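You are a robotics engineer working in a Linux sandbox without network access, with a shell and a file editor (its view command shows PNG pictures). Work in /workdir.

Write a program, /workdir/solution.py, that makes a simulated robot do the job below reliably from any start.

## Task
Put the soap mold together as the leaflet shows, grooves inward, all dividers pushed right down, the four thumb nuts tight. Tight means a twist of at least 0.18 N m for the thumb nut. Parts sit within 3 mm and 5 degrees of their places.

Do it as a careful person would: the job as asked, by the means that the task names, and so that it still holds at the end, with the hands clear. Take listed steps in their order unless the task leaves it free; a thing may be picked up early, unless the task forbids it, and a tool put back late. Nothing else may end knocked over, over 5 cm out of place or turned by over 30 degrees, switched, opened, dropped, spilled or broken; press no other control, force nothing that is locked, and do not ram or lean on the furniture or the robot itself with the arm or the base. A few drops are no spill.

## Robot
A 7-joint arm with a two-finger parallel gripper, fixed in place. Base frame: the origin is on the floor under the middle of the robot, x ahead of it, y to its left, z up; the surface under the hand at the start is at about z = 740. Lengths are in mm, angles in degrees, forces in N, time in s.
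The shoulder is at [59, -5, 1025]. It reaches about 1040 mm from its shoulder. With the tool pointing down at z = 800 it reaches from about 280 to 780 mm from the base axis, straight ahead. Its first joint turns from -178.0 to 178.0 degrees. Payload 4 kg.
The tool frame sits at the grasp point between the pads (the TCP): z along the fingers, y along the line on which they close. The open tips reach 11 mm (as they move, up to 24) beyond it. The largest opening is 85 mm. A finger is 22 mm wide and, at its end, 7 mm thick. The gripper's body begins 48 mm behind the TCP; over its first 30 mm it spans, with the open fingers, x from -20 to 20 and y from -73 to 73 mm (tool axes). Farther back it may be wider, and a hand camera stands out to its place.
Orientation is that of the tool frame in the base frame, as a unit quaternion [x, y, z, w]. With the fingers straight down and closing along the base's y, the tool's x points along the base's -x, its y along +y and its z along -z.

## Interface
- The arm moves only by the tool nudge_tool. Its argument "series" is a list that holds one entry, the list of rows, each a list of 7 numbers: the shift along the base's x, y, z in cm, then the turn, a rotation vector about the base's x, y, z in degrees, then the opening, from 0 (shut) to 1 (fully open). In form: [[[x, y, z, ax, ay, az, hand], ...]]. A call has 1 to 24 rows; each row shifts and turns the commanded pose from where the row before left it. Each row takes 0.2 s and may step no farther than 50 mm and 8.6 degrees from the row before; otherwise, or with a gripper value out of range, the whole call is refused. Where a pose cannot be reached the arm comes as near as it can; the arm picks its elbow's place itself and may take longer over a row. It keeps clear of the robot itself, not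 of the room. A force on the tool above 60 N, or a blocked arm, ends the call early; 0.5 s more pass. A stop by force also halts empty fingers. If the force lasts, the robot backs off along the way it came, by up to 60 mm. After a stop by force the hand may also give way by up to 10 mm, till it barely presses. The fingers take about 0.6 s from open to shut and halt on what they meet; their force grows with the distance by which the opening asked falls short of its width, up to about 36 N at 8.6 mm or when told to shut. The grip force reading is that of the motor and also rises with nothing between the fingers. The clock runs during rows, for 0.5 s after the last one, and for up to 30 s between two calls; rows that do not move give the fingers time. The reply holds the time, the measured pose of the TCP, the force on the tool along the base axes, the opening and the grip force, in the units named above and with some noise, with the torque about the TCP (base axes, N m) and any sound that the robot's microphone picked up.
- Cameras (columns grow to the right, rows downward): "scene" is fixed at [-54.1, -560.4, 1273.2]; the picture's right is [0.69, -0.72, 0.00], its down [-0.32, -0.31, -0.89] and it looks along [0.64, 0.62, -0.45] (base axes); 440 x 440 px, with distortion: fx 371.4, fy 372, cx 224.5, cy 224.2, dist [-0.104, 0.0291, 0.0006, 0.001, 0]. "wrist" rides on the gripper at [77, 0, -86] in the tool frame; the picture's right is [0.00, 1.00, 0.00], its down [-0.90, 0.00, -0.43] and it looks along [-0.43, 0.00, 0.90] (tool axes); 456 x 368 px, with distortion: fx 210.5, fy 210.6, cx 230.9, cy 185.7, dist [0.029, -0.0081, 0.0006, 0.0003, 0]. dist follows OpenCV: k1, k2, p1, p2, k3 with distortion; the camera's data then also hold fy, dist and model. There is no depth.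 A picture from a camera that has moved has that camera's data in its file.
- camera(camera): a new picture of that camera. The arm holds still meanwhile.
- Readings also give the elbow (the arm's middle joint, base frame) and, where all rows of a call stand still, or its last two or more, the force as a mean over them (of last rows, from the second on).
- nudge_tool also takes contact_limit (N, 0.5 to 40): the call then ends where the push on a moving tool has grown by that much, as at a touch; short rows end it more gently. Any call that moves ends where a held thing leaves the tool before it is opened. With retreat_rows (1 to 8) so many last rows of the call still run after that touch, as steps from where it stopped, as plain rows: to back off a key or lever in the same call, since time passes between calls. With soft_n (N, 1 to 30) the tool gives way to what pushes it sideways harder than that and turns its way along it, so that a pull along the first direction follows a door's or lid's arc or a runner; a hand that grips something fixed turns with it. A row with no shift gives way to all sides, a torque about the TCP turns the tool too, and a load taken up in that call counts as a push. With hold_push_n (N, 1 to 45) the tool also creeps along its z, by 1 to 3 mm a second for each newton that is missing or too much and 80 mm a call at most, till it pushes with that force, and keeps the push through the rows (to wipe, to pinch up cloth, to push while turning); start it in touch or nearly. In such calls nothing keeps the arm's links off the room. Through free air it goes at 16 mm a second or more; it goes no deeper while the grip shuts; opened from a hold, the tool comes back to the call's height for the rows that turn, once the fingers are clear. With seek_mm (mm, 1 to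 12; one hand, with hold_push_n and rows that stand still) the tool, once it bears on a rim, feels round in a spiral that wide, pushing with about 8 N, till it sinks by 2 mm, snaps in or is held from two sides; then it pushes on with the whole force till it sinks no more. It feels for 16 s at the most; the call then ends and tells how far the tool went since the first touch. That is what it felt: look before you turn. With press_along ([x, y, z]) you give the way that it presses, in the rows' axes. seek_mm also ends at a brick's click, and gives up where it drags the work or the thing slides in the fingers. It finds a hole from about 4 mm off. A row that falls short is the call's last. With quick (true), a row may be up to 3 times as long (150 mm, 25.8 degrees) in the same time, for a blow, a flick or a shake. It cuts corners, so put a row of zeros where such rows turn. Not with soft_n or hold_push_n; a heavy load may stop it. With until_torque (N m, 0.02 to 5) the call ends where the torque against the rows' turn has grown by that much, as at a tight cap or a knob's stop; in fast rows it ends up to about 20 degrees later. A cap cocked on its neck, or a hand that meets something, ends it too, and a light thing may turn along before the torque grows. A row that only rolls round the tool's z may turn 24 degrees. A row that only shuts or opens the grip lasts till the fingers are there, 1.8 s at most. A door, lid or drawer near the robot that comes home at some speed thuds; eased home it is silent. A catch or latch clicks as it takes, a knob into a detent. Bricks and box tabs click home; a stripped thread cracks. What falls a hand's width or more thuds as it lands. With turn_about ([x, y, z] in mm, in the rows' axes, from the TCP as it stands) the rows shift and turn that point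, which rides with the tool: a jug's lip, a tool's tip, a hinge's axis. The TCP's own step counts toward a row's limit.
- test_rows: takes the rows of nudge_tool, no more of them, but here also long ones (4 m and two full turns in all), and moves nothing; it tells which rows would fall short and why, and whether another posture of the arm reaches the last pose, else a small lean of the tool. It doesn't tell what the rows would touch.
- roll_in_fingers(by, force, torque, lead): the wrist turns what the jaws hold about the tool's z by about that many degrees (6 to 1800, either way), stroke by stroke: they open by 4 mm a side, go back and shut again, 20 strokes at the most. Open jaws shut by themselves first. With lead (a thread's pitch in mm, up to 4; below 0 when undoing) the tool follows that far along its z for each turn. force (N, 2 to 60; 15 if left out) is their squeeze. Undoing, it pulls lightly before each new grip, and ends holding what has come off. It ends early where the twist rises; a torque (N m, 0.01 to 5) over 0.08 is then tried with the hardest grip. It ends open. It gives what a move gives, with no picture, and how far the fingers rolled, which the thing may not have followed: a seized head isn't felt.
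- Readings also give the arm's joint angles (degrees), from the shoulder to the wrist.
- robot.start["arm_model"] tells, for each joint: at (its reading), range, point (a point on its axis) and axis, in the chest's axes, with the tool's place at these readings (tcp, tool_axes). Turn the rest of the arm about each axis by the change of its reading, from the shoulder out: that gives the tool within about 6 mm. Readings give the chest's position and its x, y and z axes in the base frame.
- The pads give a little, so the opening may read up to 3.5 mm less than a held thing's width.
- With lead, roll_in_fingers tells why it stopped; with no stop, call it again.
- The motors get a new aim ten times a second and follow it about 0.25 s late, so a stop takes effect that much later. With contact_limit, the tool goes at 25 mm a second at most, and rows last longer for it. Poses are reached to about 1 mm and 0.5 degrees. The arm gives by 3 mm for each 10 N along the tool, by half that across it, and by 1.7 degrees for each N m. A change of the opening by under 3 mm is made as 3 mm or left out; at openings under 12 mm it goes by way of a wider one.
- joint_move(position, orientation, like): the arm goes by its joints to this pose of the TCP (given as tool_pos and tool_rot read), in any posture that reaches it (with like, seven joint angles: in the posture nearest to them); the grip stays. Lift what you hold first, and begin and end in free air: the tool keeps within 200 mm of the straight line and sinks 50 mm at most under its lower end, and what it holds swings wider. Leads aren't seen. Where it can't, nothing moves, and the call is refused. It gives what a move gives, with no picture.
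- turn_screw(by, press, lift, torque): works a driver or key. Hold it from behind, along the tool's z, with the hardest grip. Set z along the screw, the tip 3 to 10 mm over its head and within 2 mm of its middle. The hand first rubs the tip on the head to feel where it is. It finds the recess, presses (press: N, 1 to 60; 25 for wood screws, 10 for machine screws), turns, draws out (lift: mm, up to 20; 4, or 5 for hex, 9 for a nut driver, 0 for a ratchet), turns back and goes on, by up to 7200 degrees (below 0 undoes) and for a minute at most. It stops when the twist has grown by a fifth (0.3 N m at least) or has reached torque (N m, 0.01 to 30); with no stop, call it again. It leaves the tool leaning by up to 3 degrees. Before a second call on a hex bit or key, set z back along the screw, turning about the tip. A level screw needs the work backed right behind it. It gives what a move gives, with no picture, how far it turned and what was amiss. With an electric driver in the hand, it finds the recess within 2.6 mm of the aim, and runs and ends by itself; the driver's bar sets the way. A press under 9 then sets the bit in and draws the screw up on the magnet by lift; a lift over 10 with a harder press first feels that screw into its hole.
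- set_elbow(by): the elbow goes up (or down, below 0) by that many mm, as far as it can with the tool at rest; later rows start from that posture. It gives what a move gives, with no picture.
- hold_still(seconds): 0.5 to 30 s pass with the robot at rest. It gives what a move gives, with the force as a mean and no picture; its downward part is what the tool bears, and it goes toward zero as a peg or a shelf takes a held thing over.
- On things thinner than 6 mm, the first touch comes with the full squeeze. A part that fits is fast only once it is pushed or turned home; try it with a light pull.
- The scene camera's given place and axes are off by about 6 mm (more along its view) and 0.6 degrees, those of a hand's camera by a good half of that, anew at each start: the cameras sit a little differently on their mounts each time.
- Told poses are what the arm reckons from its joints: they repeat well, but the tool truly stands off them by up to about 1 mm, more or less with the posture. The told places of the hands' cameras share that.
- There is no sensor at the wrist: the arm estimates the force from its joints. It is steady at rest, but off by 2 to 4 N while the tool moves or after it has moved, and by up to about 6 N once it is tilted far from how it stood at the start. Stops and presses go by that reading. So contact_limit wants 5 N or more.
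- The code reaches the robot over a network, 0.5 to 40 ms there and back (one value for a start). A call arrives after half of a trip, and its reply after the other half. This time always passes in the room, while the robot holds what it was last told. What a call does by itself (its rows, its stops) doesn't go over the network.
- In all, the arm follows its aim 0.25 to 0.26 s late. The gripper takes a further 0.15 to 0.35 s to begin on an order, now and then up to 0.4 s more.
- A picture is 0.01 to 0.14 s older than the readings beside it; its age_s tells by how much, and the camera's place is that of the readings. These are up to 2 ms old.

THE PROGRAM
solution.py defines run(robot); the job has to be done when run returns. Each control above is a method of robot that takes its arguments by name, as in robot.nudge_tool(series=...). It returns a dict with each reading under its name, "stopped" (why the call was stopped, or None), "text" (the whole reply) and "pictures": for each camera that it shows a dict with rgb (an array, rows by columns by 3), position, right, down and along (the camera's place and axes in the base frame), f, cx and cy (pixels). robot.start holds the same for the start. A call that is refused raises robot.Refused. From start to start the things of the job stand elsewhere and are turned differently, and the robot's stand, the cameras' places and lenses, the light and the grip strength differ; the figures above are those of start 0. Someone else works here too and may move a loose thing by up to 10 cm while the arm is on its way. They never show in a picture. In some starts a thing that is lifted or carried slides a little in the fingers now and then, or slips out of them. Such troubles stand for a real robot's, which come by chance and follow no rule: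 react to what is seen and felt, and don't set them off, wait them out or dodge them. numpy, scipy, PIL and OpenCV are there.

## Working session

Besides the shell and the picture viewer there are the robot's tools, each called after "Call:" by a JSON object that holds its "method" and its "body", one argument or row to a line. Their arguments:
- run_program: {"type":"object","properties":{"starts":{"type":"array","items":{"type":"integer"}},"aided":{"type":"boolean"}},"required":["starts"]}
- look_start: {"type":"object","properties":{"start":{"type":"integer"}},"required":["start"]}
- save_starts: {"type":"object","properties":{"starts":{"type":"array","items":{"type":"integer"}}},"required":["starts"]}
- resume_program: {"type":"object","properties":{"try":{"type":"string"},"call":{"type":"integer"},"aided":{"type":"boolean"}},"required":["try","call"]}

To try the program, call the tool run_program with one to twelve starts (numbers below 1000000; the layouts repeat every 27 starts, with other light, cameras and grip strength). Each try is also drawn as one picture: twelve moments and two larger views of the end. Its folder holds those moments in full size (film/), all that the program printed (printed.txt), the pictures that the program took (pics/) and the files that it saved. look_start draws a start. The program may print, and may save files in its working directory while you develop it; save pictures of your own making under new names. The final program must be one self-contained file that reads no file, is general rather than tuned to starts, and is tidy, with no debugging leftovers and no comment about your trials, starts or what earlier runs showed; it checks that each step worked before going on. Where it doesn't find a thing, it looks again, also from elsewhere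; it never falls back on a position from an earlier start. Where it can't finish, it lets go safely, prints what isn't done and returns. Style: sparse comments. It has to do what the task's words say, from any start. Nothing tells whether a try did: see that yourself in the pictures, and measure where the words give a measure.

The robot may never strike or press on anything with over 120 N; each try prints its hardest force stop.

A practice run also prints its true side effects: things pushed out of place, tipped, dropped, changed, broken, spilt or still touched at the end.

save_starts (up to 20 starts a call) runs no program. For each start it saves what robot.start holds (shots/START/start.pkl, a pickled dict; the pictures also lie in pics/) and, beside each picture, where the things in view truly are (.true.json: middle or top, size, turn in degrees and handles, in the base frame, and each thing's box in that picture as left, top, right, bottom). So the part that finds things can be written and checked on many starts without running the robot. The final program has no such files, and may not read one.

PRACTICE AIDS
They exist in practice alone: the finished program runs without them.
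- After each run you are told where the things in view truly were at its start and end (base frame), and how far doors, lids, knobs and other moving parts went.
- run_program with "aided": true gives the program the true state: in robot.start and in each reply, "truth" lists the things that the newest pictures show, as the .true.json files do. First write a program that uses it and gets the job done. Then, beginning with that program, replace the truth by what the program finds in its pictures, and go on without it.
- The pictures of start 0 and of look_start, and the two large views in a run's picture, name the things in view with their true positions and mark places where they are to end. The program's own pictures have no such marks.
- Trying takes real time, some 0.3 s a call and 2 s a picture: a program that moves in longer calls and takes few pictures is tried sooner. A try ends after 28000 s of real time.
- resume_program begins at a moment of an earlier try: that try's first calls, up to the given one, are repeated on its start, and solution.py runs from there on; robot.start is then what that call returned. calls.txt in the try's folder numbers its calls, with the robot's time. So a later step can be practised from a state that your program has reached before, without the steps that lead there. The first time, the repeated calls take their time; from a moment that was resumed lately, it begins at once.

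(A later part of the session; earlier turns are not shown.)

```bash
cd /workdir && cat src/45_grasp.py; sed -n 1,330p src/50_job.py
```

```text
# ---------------------------------------------------------------- grasps and viewpoints

FINGER_HALF_WIDTH = 11.0
# half width and thickness of a finger from this far behind its tip
FINGER_STEPS = ((FINGER_HALF_WIDTH, 7.5, 0), (8, 13, 5), (8, 19, 16), (8, 25, 28), (20, 32, 40))
# distances behind the TCP and radii of balls that enclose the wrist
WRIST_BALLS = np.array([(130, 165, 200, 235, 270, WRIST_TO_TCP), (48, 50, 52, 60, 72, 85)])
TRAVEL_Z = 915.0
NUT_LEANS, SKEWS = (0, 15, 30, 45, 55, -15, -28), (0, 15, -15, 28, -28, 40, -40)
# the hand's pose in a part's frame before and after the pads have squared the part, and the opening that it needs
Grasp = namedtuple('Grasp', 'hand squared opening cost')


def hand_bulk(opening):
    s, y, tip = Shape('hand', 0, 0, 0), opening / 2, tip_length(opening) - 1
    for side, (half, thick, back) in product((-1, 1), FINGER_STEPS):
        s.box(-half, half, *sorted((side * y, side * (y + thick))), -80, tip - back)
    s.box(-20, 20, -55, 55, -80, -44)
    s.box(-46, 46, -46, 46, -200, -78)
    s.box(46, 98, -30, 30, -125, -70)
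    return s


def clearance(hand, opening, parts):
    """How near the hand comes to the table and these parts."""
    bulk = Part(hand_bulk(opening), hand)
    corners = apply(hand, [(b[i, 0], b[j, 1], b[1, 2]) for b in bulk.shape.boxes for i in (0, 1) for j in (0, 1)])
    near = [p for p in parts if gap(hand[:3, 3], p) < 130]
    spine = apply(hand, -np.outer(WRIST_BALLS[0], Z))
    low = (spine[:, 2] - WRIST_BALLS[1]).min()
    return min([corners[:, 2].min() - TABLE_Z, low - TABLE_Z] + [gap(corners, p).min() for p in near]
               + [gap(apply(p.T, p.shape.points), bulk).min() for p in near]
               + [(gap(spine, p) - WRIST_BALLS[1]).min() for p in parts if low < BOARD_Z + STUD_TOP + 10])


def grasp(shape, offset, side, lean, depth, skew=0.0):
    """The hand's pose in the part's frame, with the lowest fingertip corner `depth` under its top."""
    a, tip = np.radians(lean), tip_length(shape.width) - 1
    z = shape.height - depth + tip * np.cos(a) + FINGER_HALF_WIDTH * abs(np.sin(a))
    back = np.tan(a) * (z - shape.height + depth / 2)
    return flat(0, 0, 0, side) @ flat(offset, 0, 0, skew) @ aim((-back, 0, z), 0, lean)


def top_grasps(shape, skews=(0,)):
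    """Grasps of a standing part; fingers that come askew turn it as they shut."""
    offsets = {SIDE: (35, 0, -35), BATTEN: (0, -30, 30, -55, 55)}.get(shape, (0,))
    depths = (8.5, 7, 5.5, 4) if shape is BATTEN else (32, 26, 20)
    leans = (0, 10, 20, -10) if shape is CROSS else (0, 10, 20, 30, 40, 50, -10, -20)
    for side, lean, offset, depth, skew in product((0, 180), leans, offsets, depths, skews):
        cost = abs(lean) * (1 if lean > 0 else 2) + 0.3 * abs(offset - offsets[0]) + 40 * (1 - depth / depths[0]) + abs(skew)
        a = np.radians(abs(skew))
        yield Grasp(grasp(shape, offset, side, lean, depth, skew), grasp(shape, offset, side, lean, depth),
                    (shape.width + 2 * FINGER_HALF_WIDTH * np.sin(a)) / np.cos(a), cost)


def face_grasps(part):
    """Grasps of a leaning or fallen part by its faces; fingers that come canted turn its top as they shut."""
    shape, cants = part.shape, (0, 12, 24) if fallen(part) else (0, 12, 24, 34, -12, -24)
    for side, lean, offset, depth, cant in product((0, 180), (0, 25, -25), (0, 20, -20, 35, -35, 50, -50), (24, 15), cants):
        G = grasp(shape, offset, side, lean, depth)
        pivot = Z * (0 if fallen(part) else shape.height - depth / 2)
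        yield Grasp(pose(pivot, turn(-X * cant * np.copysign(1, part.T[2, 1]))) @ pose(-pivot) @ G, G,
                    shape.width + (2 * shape.height if fallen(part) else depth) * np.sin(np.radians(abs(cant))),
                    0.6 * abs(lean) + 0.3 * abs(offset) + 2 * (24 - depth) + abs(cant))


def edge_grasps(part):
    """Grasps of a lying part from above, by its long edges."""
    shape, size = part.shape, (0, part.shape.width, part.shape.height)
    up = unit(part.T[2, :3] * [0, 1, 1])
    if abs(up[2]) > 0.55:
        return
    frame = pose(Z * shape.height / 2, np.c_[X, np.cross(up, X), up])
    span, height = np.abs(frame[:3, 1:3].T) @ size
    far = 70 if shape is SIDE else shape.length / 2 - 20
    for side, lean, offset in product((0, 180), (0, 15, 30, -15), np.linspace(-far, far, 7)):
        G = frame @ flat(0, 0, -height / 2) @ grasp(Shape(shape.name, shape.length, span, height), offset, side, lean, height - 3)
        yield Grasp(G, G, span, 2 * abs(lean) + 0.2 * abs(offset))


def laid_flat(part):
    """The part's pose on a level place, with the face up that is up now and its top toward -y."""
    shape = part.shape
    return pose(Z * shape.width / 2, turn(X * 90)) @ flat(0, 0, -shape.height / 2, 180 * (part.T[2, 1] < 0))


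def span_of(shape, G):
    """A part's size between the pads."""
    return float(np.abs(G[:3, 1]) @ (shape.length, shape.width, shape.height))


def way_out(part, hand):
    """The way in which open fingers come off a part."""
    out = unit(np.cross(part.T[:3, 0], hand[:3, 1]))
    return Z if part.shape is NUT else -np.sign(out @ hand[:3, 2]) * out


def nut_grasp(nut, way, lean, depth):
    """The hand around a nut's head, with the lowest fingertip corner `depth` under the head's middle."""
    a, sign = np.radians(abs(lean)) + 1e-6, np.copysign(1, lean)
    ahead = sign * (min(5 / np.tan(a), 2 * FINGER_HALF_WIDTH * np.cos(a)) - 5 * np.tan(a)) / 2
    corner = apply(nut.T, Z * (COLLAR_H + NUT_H) / 2) - turn(Z * way) @ (ahead, 0, depth)
    return aim(corner, way, lean) @ flat(sign * FINGER_HALF_WIDTH, 0, 1 - tip_length(NUT.width))


def unrest(grip, lean):
    """How far from upright a held nut comes to lie if let go with this lean; on its rim is halfway."""
    tilt = tilt_of(aim((0, 0, 0), 0, lean) @ grip)
    return (tilt if tilt < 58 else 100 + 4 * abs(tilt - 92)) + 0.2 * abs(lean)


def raised(T, z):
    """T lifted to z, and drawn toward the robot as far as the arm's reach demands."""
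    T = shifted(T, Z * max(0.0, z - T[2, 3]))
    while norm(wrist_of(T)) > 724:
        T = shifted(T, -5 * unit(wrist_of(T) * [1, 1, 0]))
    return T


def vantage(point, eye_z, mount, leans=(25, 35, 15, 45, 5, 55, -5)):
    """A hand pose from which the camera, at height eye_z, sees the point clear of the fingers."""
    side = 0.6 * heading(point)
    for lean in leans:
        eye = np.r_[point[:2], eye_z] - (eye_z - point[2]) * np.tan(np.radians(lean - 14)) * (turn(Z * side) @ X)
        T = aim((0, 0, 0), side, lean)
        T = shifted(T, eye - T[:3, :3] @ mount[:3, 3])
        if reachable(T):
            return T
    if norm(point[:2]) > 500:
        return raised(aim(np.r_[point[:2], eye_z - 110], side, max(leans)), 0)
    return aim(np.r_[360 * unit(point[:2]), eye_z - 90], side)


# ---------------------------------------------------------------- the mold

class Seat:
    """Where a part belongs on the base.

    rims are the heights over that at which its tips, `tip` from its middle, must find an opening; rest is
    a place beside the seat where it can be pressed level; lead keeps a tip off the bottom of its groove.
    """

    def __init__(self, shape, place, rest, rims, tip=0.0, lead=0.0):
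        self.shape, self.T, self.rest, self.rims, self.tip, self.lead = shape, flat(*place), rest, rims, tip, lead
        self.part = None


def seats():
    top, both = BASE_H + WALL_H, (-1, 1)
    return ([Seat(SIDE, (0, s * STUD_Y, BASE_H, 90 + 90 * s), (12, 0, STUD_TOP - BASE_H), STUD_STEPS - BASE_H, STUD_X)
             for s in both]
            + [Seat(END, (s * END_X, 0, BASE_H, 90 * s), (0, 13, WALL_H), [WALL_H], END.length / 2, 2.0) for s in both]
            + [Seat(LONG, (0, -s * LONG_Y, BASE_H, 90 + 90 * s), (0, STUD_Y - LONG_Y, WALL_H), [WALL_H], LONG.length / 2, 1.5)
               for s in both]
            + [Seat(CROSS, (s * CROSS_X, 0, BASE_H, 90), (6, 12, WALL_H), [WALL_H], CROSS.length / 2, 0.5) for s in (0, -1, 1)]
            + [Seat(BATTEN, (s * STUD_X, 0, top, 90), (0, 65 * s, 0), STUD_STEPS - top, STUD_Y) for s in both]
            + [Seat(NUT, (x, y, top + BATTEN_H), (0, -0.45 * y, 0), [NUT_H]) for x, y in (STUDS[i] for i in (0, 3, 1, 2))])


# offsets (along the part, away from the blocked tip; across it) that are tried in turn
GROOVE_FEELERS = [(0, 0), (0.8, 0.5), (0.8, -0.5), (1.8, 0), (1, 2), (1, -2), (2.8, 0.5), (2.2, -2), (2.2, 2), (-1, 0), (3.8, 0)]
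HOLE_FEELERS = [(0, 0)] + [(r * np.cos(a), r * np.sin(a)) for r, count, first in ((1.3, 6, 0), (2.4, 6, 0.5), (2.6, 6, 0), (3.6, 12, 0.5))
                           for a in (np.argsort(np.arange(count) % 2, kind='stable') + first) * 2 * np.pi / count]
WIGGLES = [(0, 0)] + [(s * b, s * a) for b, a in ((0, 0.6), (0.7, 0), (0, 1.2), (0.7, 0.9), (0.7, -0.9), (1.4, 0))
                      for s in (1, -1)]
# offsets through which a tip is swung on a rim until it drops in
GROOVE_SWING = [(0.7, 1.3), (-0.7, 1.3), (-0.7, -1.3), (0.7, -1.3)]
HOLE_SWING = [(along, way * across) for along, way in ((0, 1), (1.1, -1), (-1.1, 1)) for across in (-3.5, 0, 3.5)]
THREAD_H = 6.0
TORQUE = 0.3


def headroom(shape):
    """The clearance under a carried part that allows for its sliding down in the fingers."""
    return min(shape.height, 32) + 12


class Job:
    def __init__(self, robot):
        self.arm, self.seats = Arm(robot), seats()
        self.untested = [s for s in self.seats if s.shape is NUT]
        self.board = self.base = None
        self.held = self.grip = self.full_grip = self.span = self.origin = None
        self.loose, self.views, self.surveys, self.white = [], [], 0, np.ones(3, np.float32)
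        self.homes, self.attempt, self.random = {}, 0, np.random.default_rng(0)

    @property
    def placed(self):
        return [s.part for s in self.seats if s.part]

    @property
    def scene(self):
        return [self.base] + self.placed + self.loose

    def whim(self):
        """A chance cost, so that a step that failed is not done in the same way again."""
        return self.random.uniform(0, 15 * self.attempt)

    def obstacles(self, but=None):
        return [Part(BOARD, self.board), Part(RACKS, self.board), Part(POSTS, self.base.T)] + [
            p for p in self.scene if p is not but]

    def floor(self, xy):
        """The height of the table, the board or the mold at this place."""
        tops = [TABLE_Z]
        for part in [Part(BOARD, self.board), self.base] + self.placed:
            local, boxes = apply(inv(part.T), (*xy, 0))[:2], part.shape.boxes
            tops += list(part.T[2, 3] + boxes[((boxes[:, 0, :2] < local) & (local < boxes[:, 1, :2])).all(1), 1, 2])
        return max(tops)

    # ------------------------------------------------------------ moving and looking

    def go(self, T, z=TRAVEL_Z):
        """To T, over everything on the table."""
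        arm, here = self.arm, self.arm.aimed
        z += 55 * max(abs(here[2, 1]), abs(T[2, 1]))
        if self.held:
            hang = max(A[2, 3] - apply(A @ self.grip, self.held.shape.points)[:, 2].min() for A in (here, T))
            z = max(z, BOARD_Z + STUD_TOP + 20 + hang)
        near = norm((T - here)[:2, 3]) < 15 and norm(difference(here, T)[3:]) < 8
        stop = arm.move(*([] if near else [raised(A, z) for A in (here, T) if A[2, 3] < z - 1]), T)
        if stop == OUT_OF_REACH:
            arm.move(raised(arm.aimed, z + 60))
            arm.unfold(raised(T, z + 60))
            stop = arm.move(T)
        if not stop and norm((arm.T - T)[:3, 3]) > 3:
            log('   LAG', difference(arm.T, T))  #DBG
            arm.follow([T] * 3)
            arm.aimed = arm.T
            stop = arm.move(T)
        if stop:
            raise Trouble('the arm was stopped on its way')
        self.check_held()

    def look_at(self, point, eye_z=1000.0):
        if self.board is not None:
            point = apply(self.board, np.clip(apply(inv(self.board), point), (-480, -250, 0), (540, 130, 100)))
        if self.held:
            self.go(vantage(point, eye_z + 70, self.arm.mount, (10, 0)))
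        else:
            self.arm.asked = FULL_OPENING
            self.go(vantage(point, eye_z, self.arm.mount))
        return self.look()

    def look(self):
        view = self.arm.look()
        view.soft *= self.white
        if self.held:
            self.held.T = view.hand @ self.grip
            view.carried = [Part(self.held.shape, self.held.T)]
        keep_view(view)  #DBG
        return view

    def spot_base(self):
        """The base's rough pose, and the views that it took."""
        self.arm.unfold(aim((500, 80, 1020), 0, 25))
        views = []
        for y in (None, -150, 330):
            views.append(self.look() if y is None else self.look_at(np.array([650, y, BOARD_Z]), 1120))
            bases = [Part(BASE, flat(x, y, BOARD_Z, yaw - 180))
                     for x, y, yaw in Plan(views, BASE, BOARD_Z + BASE_H, WORK_AREA).rectangles(*LINER, 3)]
            for base in bases:
                fit(views, [base], (10, 10, 6, 0.5, 0.5, 5), view_error=FIXED)
                log('    cand', describe(base))  #DBG
            base = max(bases, key=lambda p: p.support, default=None)
            if base and base.support > 0.5:
                return Part(BASE, flat(*base.T[:2, 3], BOARD_Z, yaw_of(base.T))), views
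        raise Trouble('the base is not in sight')

    def find_base(self):
        """Finds the base, and corrects the camera's mount and colours on it."""
        for _ in range(3):
            rough, views = self.spot_base()
            for offset, side, lean in (((-90, -170, 930), 0, 15), ((-30, -50, 895), 100, 0), ((-100, 0, 900), 0, 30),
                                       ((-40, 0, 885), 0, 0), ((-30, 50, 895), -100, 0), ((-90, 170, 930), 0, 15)):
                self.go(raised(aim(rough.T[:3, 3] * [1, 1, 0] + offset, side, lean), 0), 880)
                views.append(self.look())
            before = self.arm.mount.copy()  #DBG
            self.base = calibrate(views, rough)
            log('base', describe(self.base), 'mount', untwist(inv(before) @ self.arm.mount))  #DBG
            if self.base.support > 0.5:
                break
        if self.base.support < 0.35:
            raise Trouble('the base could not be measured')
        self.base.T = flat(*self.base.T[:3, 3], yaw_of(self.base.T))
        liner = apply(self.base.T, [(x, y, BASE_H) for x in (-70, 0, 70) for y in (-50, 0, 50)])
        self.white = 220 / np.median(np.vstack([v.colours(liner, []) for v in views]), axis=0).astype(np.float32)
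        for view in views:
            view.soft *= self.white
        self.views = views

    def missing(self, shape):
        return sum(s.shape is shape and not s.part for s in self.seats) - sum(p.shape is shape for p in self.loose)

    def survey(self):
        """Looks over the whole table, each time from other places, for the parts that are missing."""
        anchor = flat(*apply(self.base.T, (0, -35, 0))[:2], BOARD_Z, -90) if self.board is None else self.board
        dx, dy = ((0, 0), (45, 60), (-45, -50), (0, 100))[self.surveys % 4]
        views = [] if self.surveys else self.views
        self.surveys += 1
        for x, y in ((215, 0), (410, 30), (110, -135), (-110, -135), (-235, -40), (-400, 30), (-260, 70)):
            views.append(self.look_at(apply(anchor, (x + dx, y + dy, 20)), 1040))
        if self.surveys > 1:
            views += self.mold_views()
        for shape in (END, LONG, CROSS, SIDE, BATTEN, NUT):
            if shape is SIDE and self.board is None:
                self.board = self.board_under_racks()
                if self.board is None:
                    return
            if self.missing(shape) > 0:
                props = self.obstacles() if self.surveys > 1 and self.board is not None else ()
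                self.loose += find(shape, views, self.table_area(), self.scene, self.floor, self.missing(shape), props)
        for p in self.loose:  #DBG
            log('  loose', describe(p))  #DBG

    def find_dropped(self, shape, T):
        """Looks for a part that left the fingers at T; a board that lies flat is taken to point the same way."""
        views = [self.look_at(np.r_[T[:2, 3] + offset, 770], 1030) for offset in ((0, -60), (50, 0), (0, 60), (-50, 0))]
        found = find(shape, views, self.table_area(T[:3, 3], 220), self.scene, self.floor, 1, self.obstacles())
        for part in found:
            if shape in (SIDE, END) and abs(part.T[2, 2]) < 0.1 and part.T[:3, 0] @ T[:3, 0] < 0:
                part.T = part.T @ about_middle(shape, 180 * Y)
        self.loose += found
        log('  DROPPED', T[:3, 3], *map(describe, found))  #DBG

    def table_area(self, point=SHOULDER, reach=1000):
        """The part of the table that lies within this reach of a point."""
        if self.board is None:
            return WORK_AREA
        corners = np.sort(apply(self.board, [(x, y, 0) for x in TABLE_AREA[::2] for y in TABLE_AREA[1::2]])[:, :2], axis=0)
        low, high = corners[:2].mean(0), corners[2:].mean(0)
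        return np.clip(around(np.clip(point[:2], low, high), reach), [*low, *low], [*high, *high])

    def board_under_racks(self):
        boards = [flat(*p.T[:2, 3], BOARD_Z, wrap(2 * yaw_of(p.T)) / 2 - 90) @ flat(-slot, 0, 0)
                  for p in self.loose for slot in RACK_SLOTS[p.shape.name]]

        def misfit(T):
            return sum(min(20, *(norm(apply(T, (x, 0, 0))[:2] - p.T[:2, 3]) for x in RACK_SLOTS[p.shape.name]))
                       for p in self.loose)
        return min(boards, key=misfit) if len(self.loose) > 2 else None

    def shift_mold(self, T):
        change = flat(*T[:2, 3], BOARD_Z, yaw_of(T)) @ inv(self.base.T)
        for part in [self.base] + self.placed:
            part.T = change @ part.T

    def drawn_mold(self):
        """The mold so far as one rigid part, with everything exactly in its seat."""
        return merged([self.base] + [Part(s.shape, self.base.T @ s.T) for s in self.seats if s.part])

    def track_mold(self, views, start=None):
        """Corrects the mold's pose as a whole; tells whether the views bear it out."""
        mold = self.drawn_mold()
        if start is not None:
            mold.T = start
        fit(views, [mold], (5, 5, 0.1, 0.05, 0.05, 2), self.loose, (4, 2.5, 1.5, 1.5))
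        log('  track', describe(mold), 'moved', untwist(inv(self.base.T) @ mold.T))  #DBG
        if mold.support > 0.5:
            self.shift_mold(mold.T)
        return mold.support > 0.5

    def search_mold(self, views):
        """Finds the mold anew, by its liner or by the top of a side."""
        area, starts = around(self.base.T[:2, 3], 240), []
        if self.seats[0].part:
            for x, y, yaw in Plan(views, SIDE, BOARD_Z + BASE_H + WALL_H, area).rectangles(SIDE.length, SIDE.width, 4):
                starts += [flat(x, y, BOARD_Z, yaw - 180) @ flat(0, s * STUD_Y, 0) for s in (-1, 1)]
        for x, y, yaw in Plan(views, BASE, BOARD_Z + BASE_H, area).rectangles(*LINER, 2):
            starts.append(flat(x, y, BOARD_Z, yaw - 180))
        molds = [Part(self.drawn_mold().shape, T) for T in starts]
        for mold in molds:
            fit(views, [mold], (10, 10, 0.5, 0.05, 0.05, 4), reaches=(6, 4, 2.5, 1.5), view_error=FIXED)
            log('    cand', describe(mold))  #DBG
        return bool(molds) and self.track_mold(views, max(molds, key=lambda p: p.support).T)

    def mold_views(self, spread=60, eye_z=1000):
        points = [apply(self.base.T, (x, -10, 60)) for x in (-spread, spread)]
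        return [self.look_at(p, eye_z) for p in sorted(points, key=lambda p: norm(p - self.arm.aimed[:3, 3]))]

    def check_mold(self):
        """Measures the mold and each part in it."""
        for spread, eye_z in ((60, 1000), (130, 1060), (30, 1120)):
            views = self.mold_views(spread, eye_z)
            if self.track_mold(views):
                break
            if self.search_mold(views):
                views = self.mold_views()
                if self.track_mold(views):
                    break
        else:
            raise Trouble('the mold is not in sight')
        for seat in self.seats:
            if seat.part:
                seat.part.T = self.base.T @ seat.T
        fit(views, [self.base] + self.placed, [(1, 1, 0.1, 0, 0, 0.3)] + [
            (1, 0.7, 1.5, 0.7, 0.5 * (p.shape is not NUT), 0.3 * (p.shape is not NUT)) for p in self.placed],
            self.loose, (3, 2, 1.5, 1.5))
        log('   base', describe(self.base))  #DBG
        log('   high', *['%.1f/%.2f' % (self.excess(s), s.part.support) for s in self.seats if s.part])  #DBG
        return views

    def excess(self, seat):
        """How far the higher tip of a placed part stands above its seat."""
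        T = inv(self.base.T @ seat.T) @ seat.part.T
        return T[2, 3] + abs(T[2, 0]) * seat.shape.length / 2

    def mold_stayed(self, view):
        mold = merged([self.base] + self.placed)
        fit([view], [mold], (5, 5, 0.1, 0.05, 0.05, 2), self.loose, view_error=2 * VIEW_ERROR)
        moved = untwist(inv(self.base.T) @ mold.T)
        log('  stayed', describe(mold), 'moved', moved)  #DBG
        return mold.support > 0.4 and norm(moved[:2]) < 3.5 and abs(moved[5]) < 1

    def mold_lies(self, view):
        """Whether the mold is seen to lie flat on the board."""
        molds = [merged([self.base] + self.placed) for _ in range(2)]
        for mold, reaches in zip(molds, ((4, 2.5, 1.5), (12, 9, 6, 4, 2.5, 1.5))):
            fit([view], [mold], (8, 8, 15, 5, 5, 2), self.loose, reaches, FIXED)
        mold = max(molds, key=lambda p: p.support)
        log('  lies', describe(mold))  #DBG
        return mold.support > 0.48 and (tilt_of(mold.T) < 2 or mold.T[2, 3] < BOARD_Z + 3)

    def inspect(self, part):
        """Measures a loose part from close by; it may have been moved."""
        self.loose.remove(part)
        shape = part.shape
        for eye_z in (985, 985, 1060, 985):
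            along, across = (turn(Z * yaw_of(part.T)) * (0.15 * shape.length, 35, 0)).T[:2]
            if shape is NUT:
                along, across = X * 15, Y * 50
            points = [middle(part) + s * (along + across) for s in (-1, 1)]
            views = [self.look_at(p, eye_z) for p in sorted(points, key=lambda p: norm(p - self.arm.aimed[:3, 3]))]
            near = refine(part, views, self.scene, self.floor)
            props = self.obstacles() if fallen(part) else ()
            trust = near.support * poise(near, props)
            log('  near', describe(near), poise(near, props))  #DBG
            if trust < 0.75:
                others = find(shape, views, self.table_area(middle(part), 140), self.scene, self.floor, 1, props)
                near = others[0] if others and others[0].support > trust + 0.05 else near
            if shape is not NUT and 0.3 < near.support < 0.9:
                near = slid(near, views, self.scene)
                log('  slid', describe(near))  #DBG
            if credible(near, self.scene):
                settled, part = norm(middle(near) - middle(part)) < 40 and eye_z < 1000, near
                if settled and part.support * poise(part, props) > 0.52:
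                    self.loose.append(part)
                    self.level(part, views)
                    return part, views
        raise Trouble(f'the {shape.name} is not where it was')

    def level(self, part, views):
        """Measures a part that stands squarely on the board or the table with that known."""
        floor = self.floor(middle(part)[:2])
        if tilt_of(part.T) < {NUT: 8, BATTEN: 1.5}.get(part.shape, 2) and abs(part.T[2, 3] - floor) < 3.5:
            part.T = flat(*middle(part)[:2], floor, yaw_of(part.T))
            part.slack = (4, 4, 0.3, 0.05, 0.05, 2 * (part.shape is not NUT))
        fit(views, [part], part.slack, self.scene, (2.5, 1.5, 1.5))
        log('  level', describe(part), part.slack[2])  #DBG

    # ------------------------------------------------------------ picking and laying down
```

```bash
cd /workdir && sed -n 331,720p src/50_job.py
```

```text
    def has_room(self, hand):
        """Whether the hand and the wrist stay over the table."""
        ends = apply(inv(self.board), apply(hand, [(0, 0, 0), (0, 0, -WRIST_TO_TCP)]))
        return (ends[:, 0] - (35, 55)).min() > TABLE_AREA[0] and (ends[:, :2] < TABLE_AREA[2:]).all()

    def plan_grasp(self, part, grasps, goals=()):
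        """The best of these grasps that is clear and also serves at one of the goals, and that goal."""
        options = []
        for G, goal in product(grasps, goals or [None]):
            ends = [part.T @ G.hand] + ([goal @ G.squared] if goals else [])
            if all(reachable(shifted(T, Z * z)) for T, top in zip(ends, (45, 90)) for z in (0, top)) and self.has_room(ends[0]):
                strain = sum(0.1 * abs(lean_and_roll(T)[1]) + max(0, norm(wrist_of(T)) - 705) for T in ends)
                options.append((G.cost + strain + self.whim(), G, goal))
        others, studs = self.obstacles(part), [Part(POSTS, self.base.T)]
        for _, G, goal in sorted(options, key=lambda o: o[0]):
            hand, span = part.T @ G.hand, span_of(part.shape, G.squared)
            if goals and (clearance(goal @ G.squared, span + 12, studs) < 4 if goal[2, 2] > 0.5
                          else clearance(goal @ G.squared, span + 12, others) < 2):
                continue
            for opening in G.opening + np.array([16, 9]):
                way = [(hand, o) for o in np.linspace(opening, span, 3)]
                if fallen(part) or abs(hand[2, 1]) > 0.1:
                    out = way_out(part, hand)
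                    way += [(shifted(hand, 22 * out), opening)] + [(shifted(hand, 45 * out + Z * z), max(opening, 50)) for z in (0, 40)]
                if all(clearance(T, o, others) > 0.7 for T, o in way):
                    return G._replace(opening=opening), goal
        return None, None

    def rack_places(self, shape):
        return [self.homes[shape], self.homes[shape] @ HALF_TURN] if shape in self.homes else []

    def perches(self, part):
        """Poses flat across the near side's top from which a part can be taken by its faces."""
        studs = apply(self.base.T, [(x, y, BASE_H + WALL_H + 2) for x, y in STUDS])
        for x, yaw in product((80, 40, 0), (60, -60, 90, -90)):
            perch = Part(part.shape, self.base.T @ flat(np.copysign(x, yaw), -STUD_Y, BASE_H + WALL_H, yaw) @ laid_flat(part))
            if gap(studs, perch).min() > 11 and self.plan_grasp(perch, face_grasps(perch), self.rack_places(part.shape))[0]:
                yield perch.T

    def plan_nut_grasp(self, nut):
        """A grasp from which the nut can be turned upright, or halfway there."""
        axis, options = nut.T[:3, 2], []
        ways = range(-90, 91, 15) if abs(axis[2]) > 0.99 else heading(axis) + np.array([0, 180])
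        for way, lean in product(ways, NUT_LEANS):
            cost = min(unrest(inv(aim((0, 0, 0), way, lean)) @ nut.T, then) for then in NUT_LEANS) + 0.8 * abs(lean)
            for opening, depth in product((42, 37), (9, 6, 4.5, 3, 1.5)):
                T = nut_grasp(nut, way, lean, depth)
                if reachable(T) and reachable(shifted(T, Z * 45)) and self.has_room(T):
                    fit_cost = 0.1 * abs(wrap(way)) + 3 * abs(depth - 6 - abs(lean) / 15) - opening
                    options.append((cost + fit_cost + self.whim() / 3, T, opening))
        others = self.obstacles(nut)
        for room, (_, T, opening) in product((1.7, 0.7), sorted(options, key=lambda o: o[0])):
            if clearance(T, opening, others) > room:
                along = unit(np.cross(axis, T[:3, 1]))
                nut.T = pose(nut.T[:3, 3], np.c_[along, np.cross(axis, along), axis])
                nut.slack = nut.slack if axis[2] > 0.99 else (2, 2, 2, 2, 2, 0)
                return Grasp(inv(nut.T) @ T, inv(nut.T) @ T, opening, 0)
        return None

    def pick(self, part, views, G):
        arm, shape = self.arm, part.shape
        out, span = way_out(part, part.T @ G.hand), span_of(shape, G.squared)
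        by_edges, exact = abs(G.squared[2, 1]) > 0.5, np.allclose(G.hand, G.squared) and not fallen(part)
        arm.asked = max(G.opening, 50)
        self.go(shifted(part.T @ G.hand, 45 * out))
        view, again = self.look(), Part(shape, part.T)
        fit([view], [again], (2, 2, 0.5, 0.2, 0.2, 0.5), [p for p in self.scene if p is not part], (4, 2.5, 1.5), FIXED)
        log('  above', describe(again))  #DBG
        if again.support < min(0.5, 0.6 * part.support) and not fallen(part):
            raise Trouble(f'the {shape.name} is not where it was')
        fit(views + [view], [part], part.slack, self.scene, (3, 2, 1.5))
        part.T = arm.T @ inv(view.hand) @ part.T
        log('  found', describe(part))  #DBG
        arm.grip(G.opening)
        goal = part.T @ G.hand
        blocked = arm.move(shifted(goal, 36 * out), goal, step=12, contact_limit=12)
        if not blocked:
            if by_edges and arm.slide(-6 * out, step=3, contact_limit=6):
                arm.slide(1.5 * out)
            arm.grip(0)
        rep(arm, '  gripped', goal)  #DBG
        if blocked or not span - 4.2 < arm.opening < (span + 2.2 if exact else G.opening - 5):
            arm.grip(G.opening)
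            arm.move(shifted(goal, 45 * out), step=15)
            raise Trouble(f'the fingers did not get hold of the {shape.name}')
        self.loose.remove(part)
        self.held, self.origin, self.full_grip, self.span = part, part.T, inv(G.squared), span
        if shape.name in RACK_SLOTS and not fallen(part) and part.T[2, 3] < BOARD_Z + 4:
            self.homes[shape] = flat(*part.T[:2, 3], BOARD_Z, yaw_of(part.T))
        # the pads square the part and set it in the middle; only in their plane is it as it was seen
        self.grip = twist(untwist(inv(arm.T) @ goal) * (1, 0, 1, 0, 1, 0)) @ self.full_grip
        arm.slide(Z * 45, step=15)
        self.check_held()
        if abs(arm.T[2, 1]) > 0.1 and shape not in (BATTEN, NUT) and not by_edges:
            self.go(raised(flat(*part.T[:2, 3], TRAVEL_Z, yaw_of(part.T)) @ G.squared, 0))

    def check_held(self):
        if self.held and self.arm.opening < max(1.5, self.span - 5):
            raise Dropped('a part slipped out of the fingers')

    def release(self, rise=50):
        arm, part = self.arm, self.held
        arm.slide(Z * max(0.0, arm.T[2, 3] - arm.aimed[2, 3] - 1))
        part.T, self.held = arm.T @ self.grip, None
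        arm.grip(arm.opening + 12)
        arm.move(raised(arm.aimed, arm.aimed[2, 3] + rise), step=20)
        return part

    def free_places(self, shape, near, others):
        """Poses on the board with room for this shape and the fingers, the best first."""
        deep = int(170 - max(30, 0.4 * shape.length))
        spots = apply(self.board, [(x, y, 0) for x in range(-410, 411, 10) for y in range(-deep, min(deep, 100) + 1, 10)])
        spine = np.linspace(-0.5, 0.5, 9)[:, None] * (shape.length - shape.width) * self.board[:3, 1] + Z * 8
        room = np.min([gap(spots[:, None] + spine, p).min(1) + 10 * (p.shape is RACKS)
                       for p in others if p.shape is not BOARD], axis=0) - shape.width / 2
        cost = np.linalg.norm(spots - near, axis=1) + 40 * np.maximum(0, 35 - room)
        return [flat(*spots[i], yaw_of(self.board) + 90) for i in np.argsort(cost) if room[i] > 12]

    def lay_down(self, place, slot=None):
        """Lowers the held part on to a place, or feels it into a rack's slot."""
        arm, shape = self.arm, self.held.shape
        self.go(shifted(place, Z * headroom(shape)) @ inv(self.grip))
        if not (slot and self.feel_in(slot, place, 0)):
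            arm.slide(-Z * (self.height_over(place) + 6), step=5, contact_limit=7)
        rep(arm, '  laid down', place @ inv(self.grip))  #DBG
        part = self.release(headroom(shape) + 6)
        part.T = place
        self.loose.append(part)

    def handiest(self, places):
        """Of these poses for the held part, the one that suits the wrist best."""
        return min(places, key=lambda T: (not reachable(T @ inv(self.grip)), abs(lean_and_roll(T @ inv(self.grip))[1])))

    def put_back(self, near=None, keep_clear=()):
        """Frees the hand: the held part goes back to its rack, or on to a free place."""
        shape, near = self.held.shape, self.origin[:3, 3] if near is None else near
        if shape is not NUT and abs(self.grip[1, 2]) > 0.5:
            return self.lay_down(self.origin)
        if shape in self.homes:
            self.straighten()
            return self.lay_down(self.handiest(self.rack_places(shape)), Seat(shape, (0, 0, 0), None, [RAIL_H], 64))
        turns, others = [pose(), HALF_TURN], self.obstacles() + list(keep_clear)
        if shape is NUT:
            hand = aim((0, 0, 0), 0, min(NUT_LEANS, key=lambda lean: unrest(self.grip, lean)))
            nut = hand @ self.grip
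            lowest = min(apply(nut, NUT.points)[:, 2].min(),
                         apply(hand, [(x, 0, tip_length(NUT.width)) for x in (-11, 11)])[:, 2].min() - 1)
            nut = shifted(nut, -np.r_[apply(nut, Z * NUT_H / 2)[:2], lowest])
            turns = [flat(0, 0, 0, way) @ nut for way in (0, 40, -40)]
            log('  lay nut', tilt_of(nut), tilt_of(hand))  #DBG
        for place in self.free_places(shape, near, others):
            for T in (place @ R for R in turns):
                hand = T @ inv(self.grip)
                if (all(reachable(shifted(hand, Z * z), 705) for z in (0, 110))
                        and clearance(shifted(hand, Z * 4), shape.width + 12, others) > 3):
                    return self.lay_down(T)
        self.lay_down(self.origin)

    def graspable(self, part):
        if part.shape is NUT:
            return bool(self.plan_nut_grasp(part))
        grasps = list(top_grasps(part.shape)) if part.shape is BATTEN or not fallen(part) else list(edge_grasps(part))
        return bool(self.plan_grasp(part, grasps if part.shape is BATTEN else [*grasps, *face_grasps(part)])[0])

    def plan_push(self, part):
        """The shut hand behind the part, and the shift that brings the part to where it can be grasped."""
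        others, start, options = self.obstacles(part), part.T, []
        for angle, aside in product(range(0, 360, 45 if part.shape is NUT else 90), (0, 0.35, -0.35)):
            if aside and (angle % 180 == 0 or part.shape is NUT):
                continue
            frame = flat(*middle(part)[:2], 0, yaw_of(start) + angle) @ flat(0, aside * part.shape.length, 0)
            points = apply(inv(frame) @ start, part.shape.points)
            points = points[np.abs(points[:, 1]) < 25]
            rear = points[points[:, 0] < points[:, 0].min() + 3]
            tips = [aim(apply(frame, (rear[:, 0].min() - 16, 0, rear[:, 2].min() + 2)), yaw_of(frame) + side, lean)
                    for lean in (0, 20, 35) for side in (0, 90, 180, 270)]
            hands = [shifted(T, Z * FINGER_HALF_WIDTH * abs(T[2, 0])) @ flat(0, 0, -tip_length(0)) for T in tips]
            for length in (15, 30, 50, 75, 100):
                way = frame[:3, 0] * (length + 15)
                hands = [T for T in hands if all(reachable(shifted(T, by)) and clearance(shifted(T, by + 3 * Z), 0, others) > 1.5
                                                 for by in (0 * Z, 45 * Z, way / 2, way))]
                part.T = shifted(start, frame[:3, 0] * length)
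                free = hands and not any(overlap(part, p) for p in others) and apply(inv(self.board), core(part))[:, 1].min() > -180
                if free:
                    options.append((not self.graspable(part), length + 3 * self.whim(), aside, hands[0], way))
                part.T = start
                if not free or not options[-1][0]:
                    break
        if not options:
            raise Trouble(f'the {part.shape.name} lies where the fingers cannot get at it')
        return min(options, key=lambda o: (o[0], (-o[1] if o[0] else o[1]) + 150 * abs(o[2])))[3:]

    def push(self, part):
        arm, (T, way) = self.arm, self.plan_push(part)
        arm.asked = 0.0
        self.go(shifted(T, Z * 45))
        log('  PUSH', describe(part), way, untwist(T))  #DBG
        if arm.move(shifted(T, -Z * 6), step=5, contact_limit=6):
            arm.slide(Z * 1.2)
        start = arm.T
        arm.slide(way, step=5, contact_limit=15)
        moved = norm((arm.T - start)[:2, 3])
        rep(arm, '  pushed %.0f' % moved, T)  #DBG
        part.T = shifted(part.T, unit(way) * max(0, moved - 6))
        arm.slide(-4 * unit(way))
        arm.slide(Z * 50, step=15)
        self.check_mold()

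    def ready(self, part, views, near=None, keep_clear=()):
        """Brings a part that cannot be taken as it lies one step nearer to standing freely."""
        shape, place = part.shape, None
        if shape is NUT:
            G = self.plan_nut_grasp(part)
        else:
            upright = shape is BATTEN or not fallen(part)
            G = self.plan_grasp(part, top_grasps(shape, SKEWS), self.rack_places(shape))[0] if upright else None
            if not G and shape is not BATTEN:
                G = self.plan_grasp(part, face_grasps(part), self.rack_places(shape))[0]
        if not G and fallen(part) and shape is not BATTEN:
            places = (list(islice(self.perches(part), 3)) if self.seats[0].part else
                      [T @ laid_flat(part) for T in self.free_places(shape, middle(part), self.obstacles(part))[:60:4]])
            G, place = self.plan_grasp(part, edge_grasps(part), places) if places else (None, None)
        log('  READY', describe(part), G and (untwist(G.hand), G.opening, G.cost), place is not None)  #DBG
        if not G:
            return self.push(part)
        self.pick(part, views, G)
        if place is None:
            self.put_back(near, keep_clear)
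        else:
            self.lay_down(place)

    def pull_needed(self):
        """How far the mold has to come toward the robot for the hand to stand upright over every stud."""
        for pull in range(0, 250, 2):
            studs = apply(self.base.T, [(x, y - pull, STUD_TOP + 40) for x, y in STUDS])
            if (all(norm(wrist_of(aim(p))) < (724 if pull == 0 else 719) for p in studs)
                    and apply(inv(self.board), studs)[:, 1].max() < (145 if pull == 0 else 130)):
                return pull
        raise Trouble('the mold stands out of reach')

    def bring_near(self):
        pull, arm = self.pull_needed(), self.arm
        if not pull:
            return
        swept = Part(BASE, self.base.T @ flat(0, -pull, 0))
        log('pull', pull)  #DBG
        for _ in range(8):
            nuts = [p for p in self.loose if p.shape is NUT and gap(middle(p), swept) < NUT_R + 14]
            if not nuts:
                break
            self.ready(*self.inspect(nuts[0]), None, [swept])
        self.check_mold()
        side = self.seats[0].part
        T = min((side.T @ grasp(SIDE, CROSS_X / 2, way, 0, 22) for way in (0, 180)), key=lambda T: abs(lean_and_roll(T)[1]))
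        arm.asked = SIDE.width + 18
        self.go(shifted(T, Z * 40))
        if arm.move(T, step=12, contact_limit=12):
            raise Trouble('the fingers met something beside the near side')
        arm.grip(0)
        start = arm.T
        arm.slide(-self.base.T[:3, 1] * (pull + 1), step=6)
        rep(arm, '  pulled', arm.aimed)  #DBG
        self.shift_mold(shifted(self.base.T, (arm.T - start)[:3, 3] * [1, 1, 0]))
        arm.move(arm.T)
        arm.grip(SIDE.width + 18)
        arm.slide(Z * 50, step=20)
        self.check_mold()

    # ------------------------------------------------------------ seating

    def aim_of(self, seat, like):
        """The seat's pose, taken from the parts that it engages, and turned the way of `like`."""
        T = self.base.T @ seat.T
        holders = {END: (SIDE, [(s * END_X, 5, 0) for s in (-1, 1)]), LONG: (END, [(s * LONG_Y, 1.5, 0) for s in (-1, 1)]),
                   CROSS: (LONG, [(s * CROSS_X, 0, 0) for s in (-1, 0, 1)])}
        if seat.shape in holders:
            shape, marks = holders[seat.shape]
            a, b = (min(apply(p.T, np.add(marks, Z * 0.8 * WALL_H)), key=lambda w: norm(w - T[:3, 3]))
                    for p in self.placed if p.shape is shape)
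            skew = wrap(2 * (heading(b - a) - yaw_of(T))) / 2
            T = flat(*(a + b)[:2] / 2, T[2, 3], yaw_of(T) + skew * (0.3 if seat.shape is CROSS else 1))
        if seat.shape is SIDE:
            T = T @ flat(0, -0.3, 0)
        if seat.shape is NUT:
            return flat(*T[:3, 3], heading(T[:3, 3] - SHOULDER))
        return T if T[:3, 0] @ like[:3, 0] > 0 else T @ HALF_TURN

    def rest_of(self, seat, goal):
        return shifted(goal, (self.base.T @ seat.T)[:3, :3] @ seat.rest)

    def hover(self, seat, like):
        """Brings the held part over its rest and checks that the mold is there; gives the seat's pose."""
        for _ in range(4):
            goal = self.aim_of(seat, like)
            if not reachable(shifted(goal, Z * (seat.rims[0] + 5)) @ inv(self.grip), 732):
                raise Trouble('the mold has been moved out of reach')
            T = shifted(self.rest_of(seat, goal), Z * headroom(seat.shape)) @ inv(self.grip)
            self.go(raised(T, 0), max(TRAVEL_Z, T[2, 3]))
            view = self.look_with_part()
            log('   true', truth_of(TRUE_NAME[seat.shape], self.held.T[:3, 3]), 'mine', middle(self.held))  #DBG
            if self.mold_stayed(view):
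                return goal
            self.check_mold()
        raise Trouble('the mold keeps moving')

    def look_with_part(self):
        """Takes a picture, and corrects the grip if it shows a side or batten clearly elsewhere in the fingers."""
        view = self.look()
        if self.held.shape not in (SIDE, BATTEN):
            return view
        pinch, tries, view.carried = self.pinch(), [], []
        for angle, along in product((0, -6, 6, -12, 12), (0, -8, 8, -16, 16)):
            tries.append(Part(self.held.shape, self.held.T @ pose(pinch, turn(Y * angle)) @ pose(along * X - pinch)))
            fit([view], tries[-1:], (6, 0.3, 3, 0.3, 4, 0.3), (), (7, 4, 2.5, 1.5), FIXED)
            if tries[0].support > 0.65:
                break
        best = max(tries, key=lambda p: p.support * min(1, p.seen / (tries[0].seen + 1)))
        off, view.carried = untwist(inv(self.held.T) @ best.T), [best]
        log('   in hand %.2f %.2f' % (tries[0].support, best.support), off)  #DBG
        if best.support > 0.7 and (abs(off[0]) > 2.5 or abs(off[4]) > 5):
            self.grip = self.grip @ twist(off * (1, 0, 1, 0, 1, 0))
            log('   MISGRIP')  #DBG
        return view

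    def pinch(self):
        """The middle of the pads' hold, in the held part's frame."""
        shape, hand = self.held.shape, inv(self.grip)
        z = shape.height - min(16, shape.height / 2)
        return hand[:3, 3] + hand[:3, 2] * (z - hand[2, 3]) / hand[2, 2]

    def pivot(self, angle):
        """Takes into account that the held part has turned between the pads."""
        self.grip = self.grip @ pose(self.pinch(), turn(Y * angle)) @ pose(-self.pinch())

    def settle(self, rest):
        """Presses the held part level on a rest, which tells how it sits in the fingers; mends a slid grip."""
        arm, shape = self.arm, self.held.shape
        for _ in range(3):
            T = rest @ inv(self.grip)
            arm.move(shifted(T, Z * min(arm.aimed[2, 3] - T[2, 3], headroom(shape) - 5)))
            touched = arm.move(shifted(T, -Z * 10), step=5, contact_limit=10)
            self.check_held()
            if not touched:
                return False
            arm.slide(-Z * 6, step=3)
            x = untwist(inv(arm.T @ self.grip) @ rest)
            self.pivot(x[4])
            self.grip = self.grip @ flat(0, 0, rest[2, 3] - (arm.T @ self.grip)[2, 3])
            slid = (inv(self.grip) - inv(self.full_grip))[2, 3]
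            log('   settle', x, 'slid %.1f' % slid, 'F', arm.force)  #DBG
            arm.move(shifted(arm.T, -Z * 0.5))
            if -3.5 < slid < min(10, shape.height / 3):
                arm.slide(Z * 5)
                return True
            arm.grip(max(shape.width + 6, 12.5))
            arm.slide(-Z * (slid - 1), step=5, contact_limit=8)
            arm.grip(0)
            self.grip = self.grip @ flat(0, 0, rest[2, 3] - (arm.T @ self.grip)[2, 3])
            log('   REGRIP', arm.opening)  #DBG
            self.check_held()
            arm.slide(Z * 5)
        return False

    def straighten(self):
        """Levels the held part lengthwise on the near side's top."""
        rest = self.handiest([self.base.T @ flat(0, -STUD_Y, BASE_H + WALL_H, yaw) for yaw in (0, 180)])
        self.go(shifted(rest, Z * headroom(self.held.shape)) @ inv(self.grip))
        return self.settle(rest)

    def lags(self, tip):
        """How much higher than commanded the held part's two tips are."""
        tips = apply(self.grip, [(tip, 0, 0), (-tip, 0, 0)])
        return (apply(self.arm.T, tips) - apply(self.arm.aimed, tips))[:, 2]

    def height_over(self, goal):
        return (self.arm.T @ self.grip)[2, 3] - goal[2, 3]

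    def feel_in(self, seat, goal, first, shove=0.0):
        """Feels one tip after the other past each rim and pushes the part home; tells whether it went.

        Once the first tip is in its groove it is drawn against the bottom, by shove more than should be needed.
        """
        arm, tip = self.arm, seat.tip
        along, across, heights = 0.0, np.zeros(2), np.full(2, seat.rims[0] + 4.0)

        def hand(dx=0.0, dy=0.0):
            sway = across + dy
            slope = np.degrees(np.array([0, heights[1] - heights[0], sway[0] - sway[1]]) / (2 * tip))
            return goal @ pose((along + dx, sway.mean(), heights.mean()), turn(slope)) @ inv(self.grip)
```

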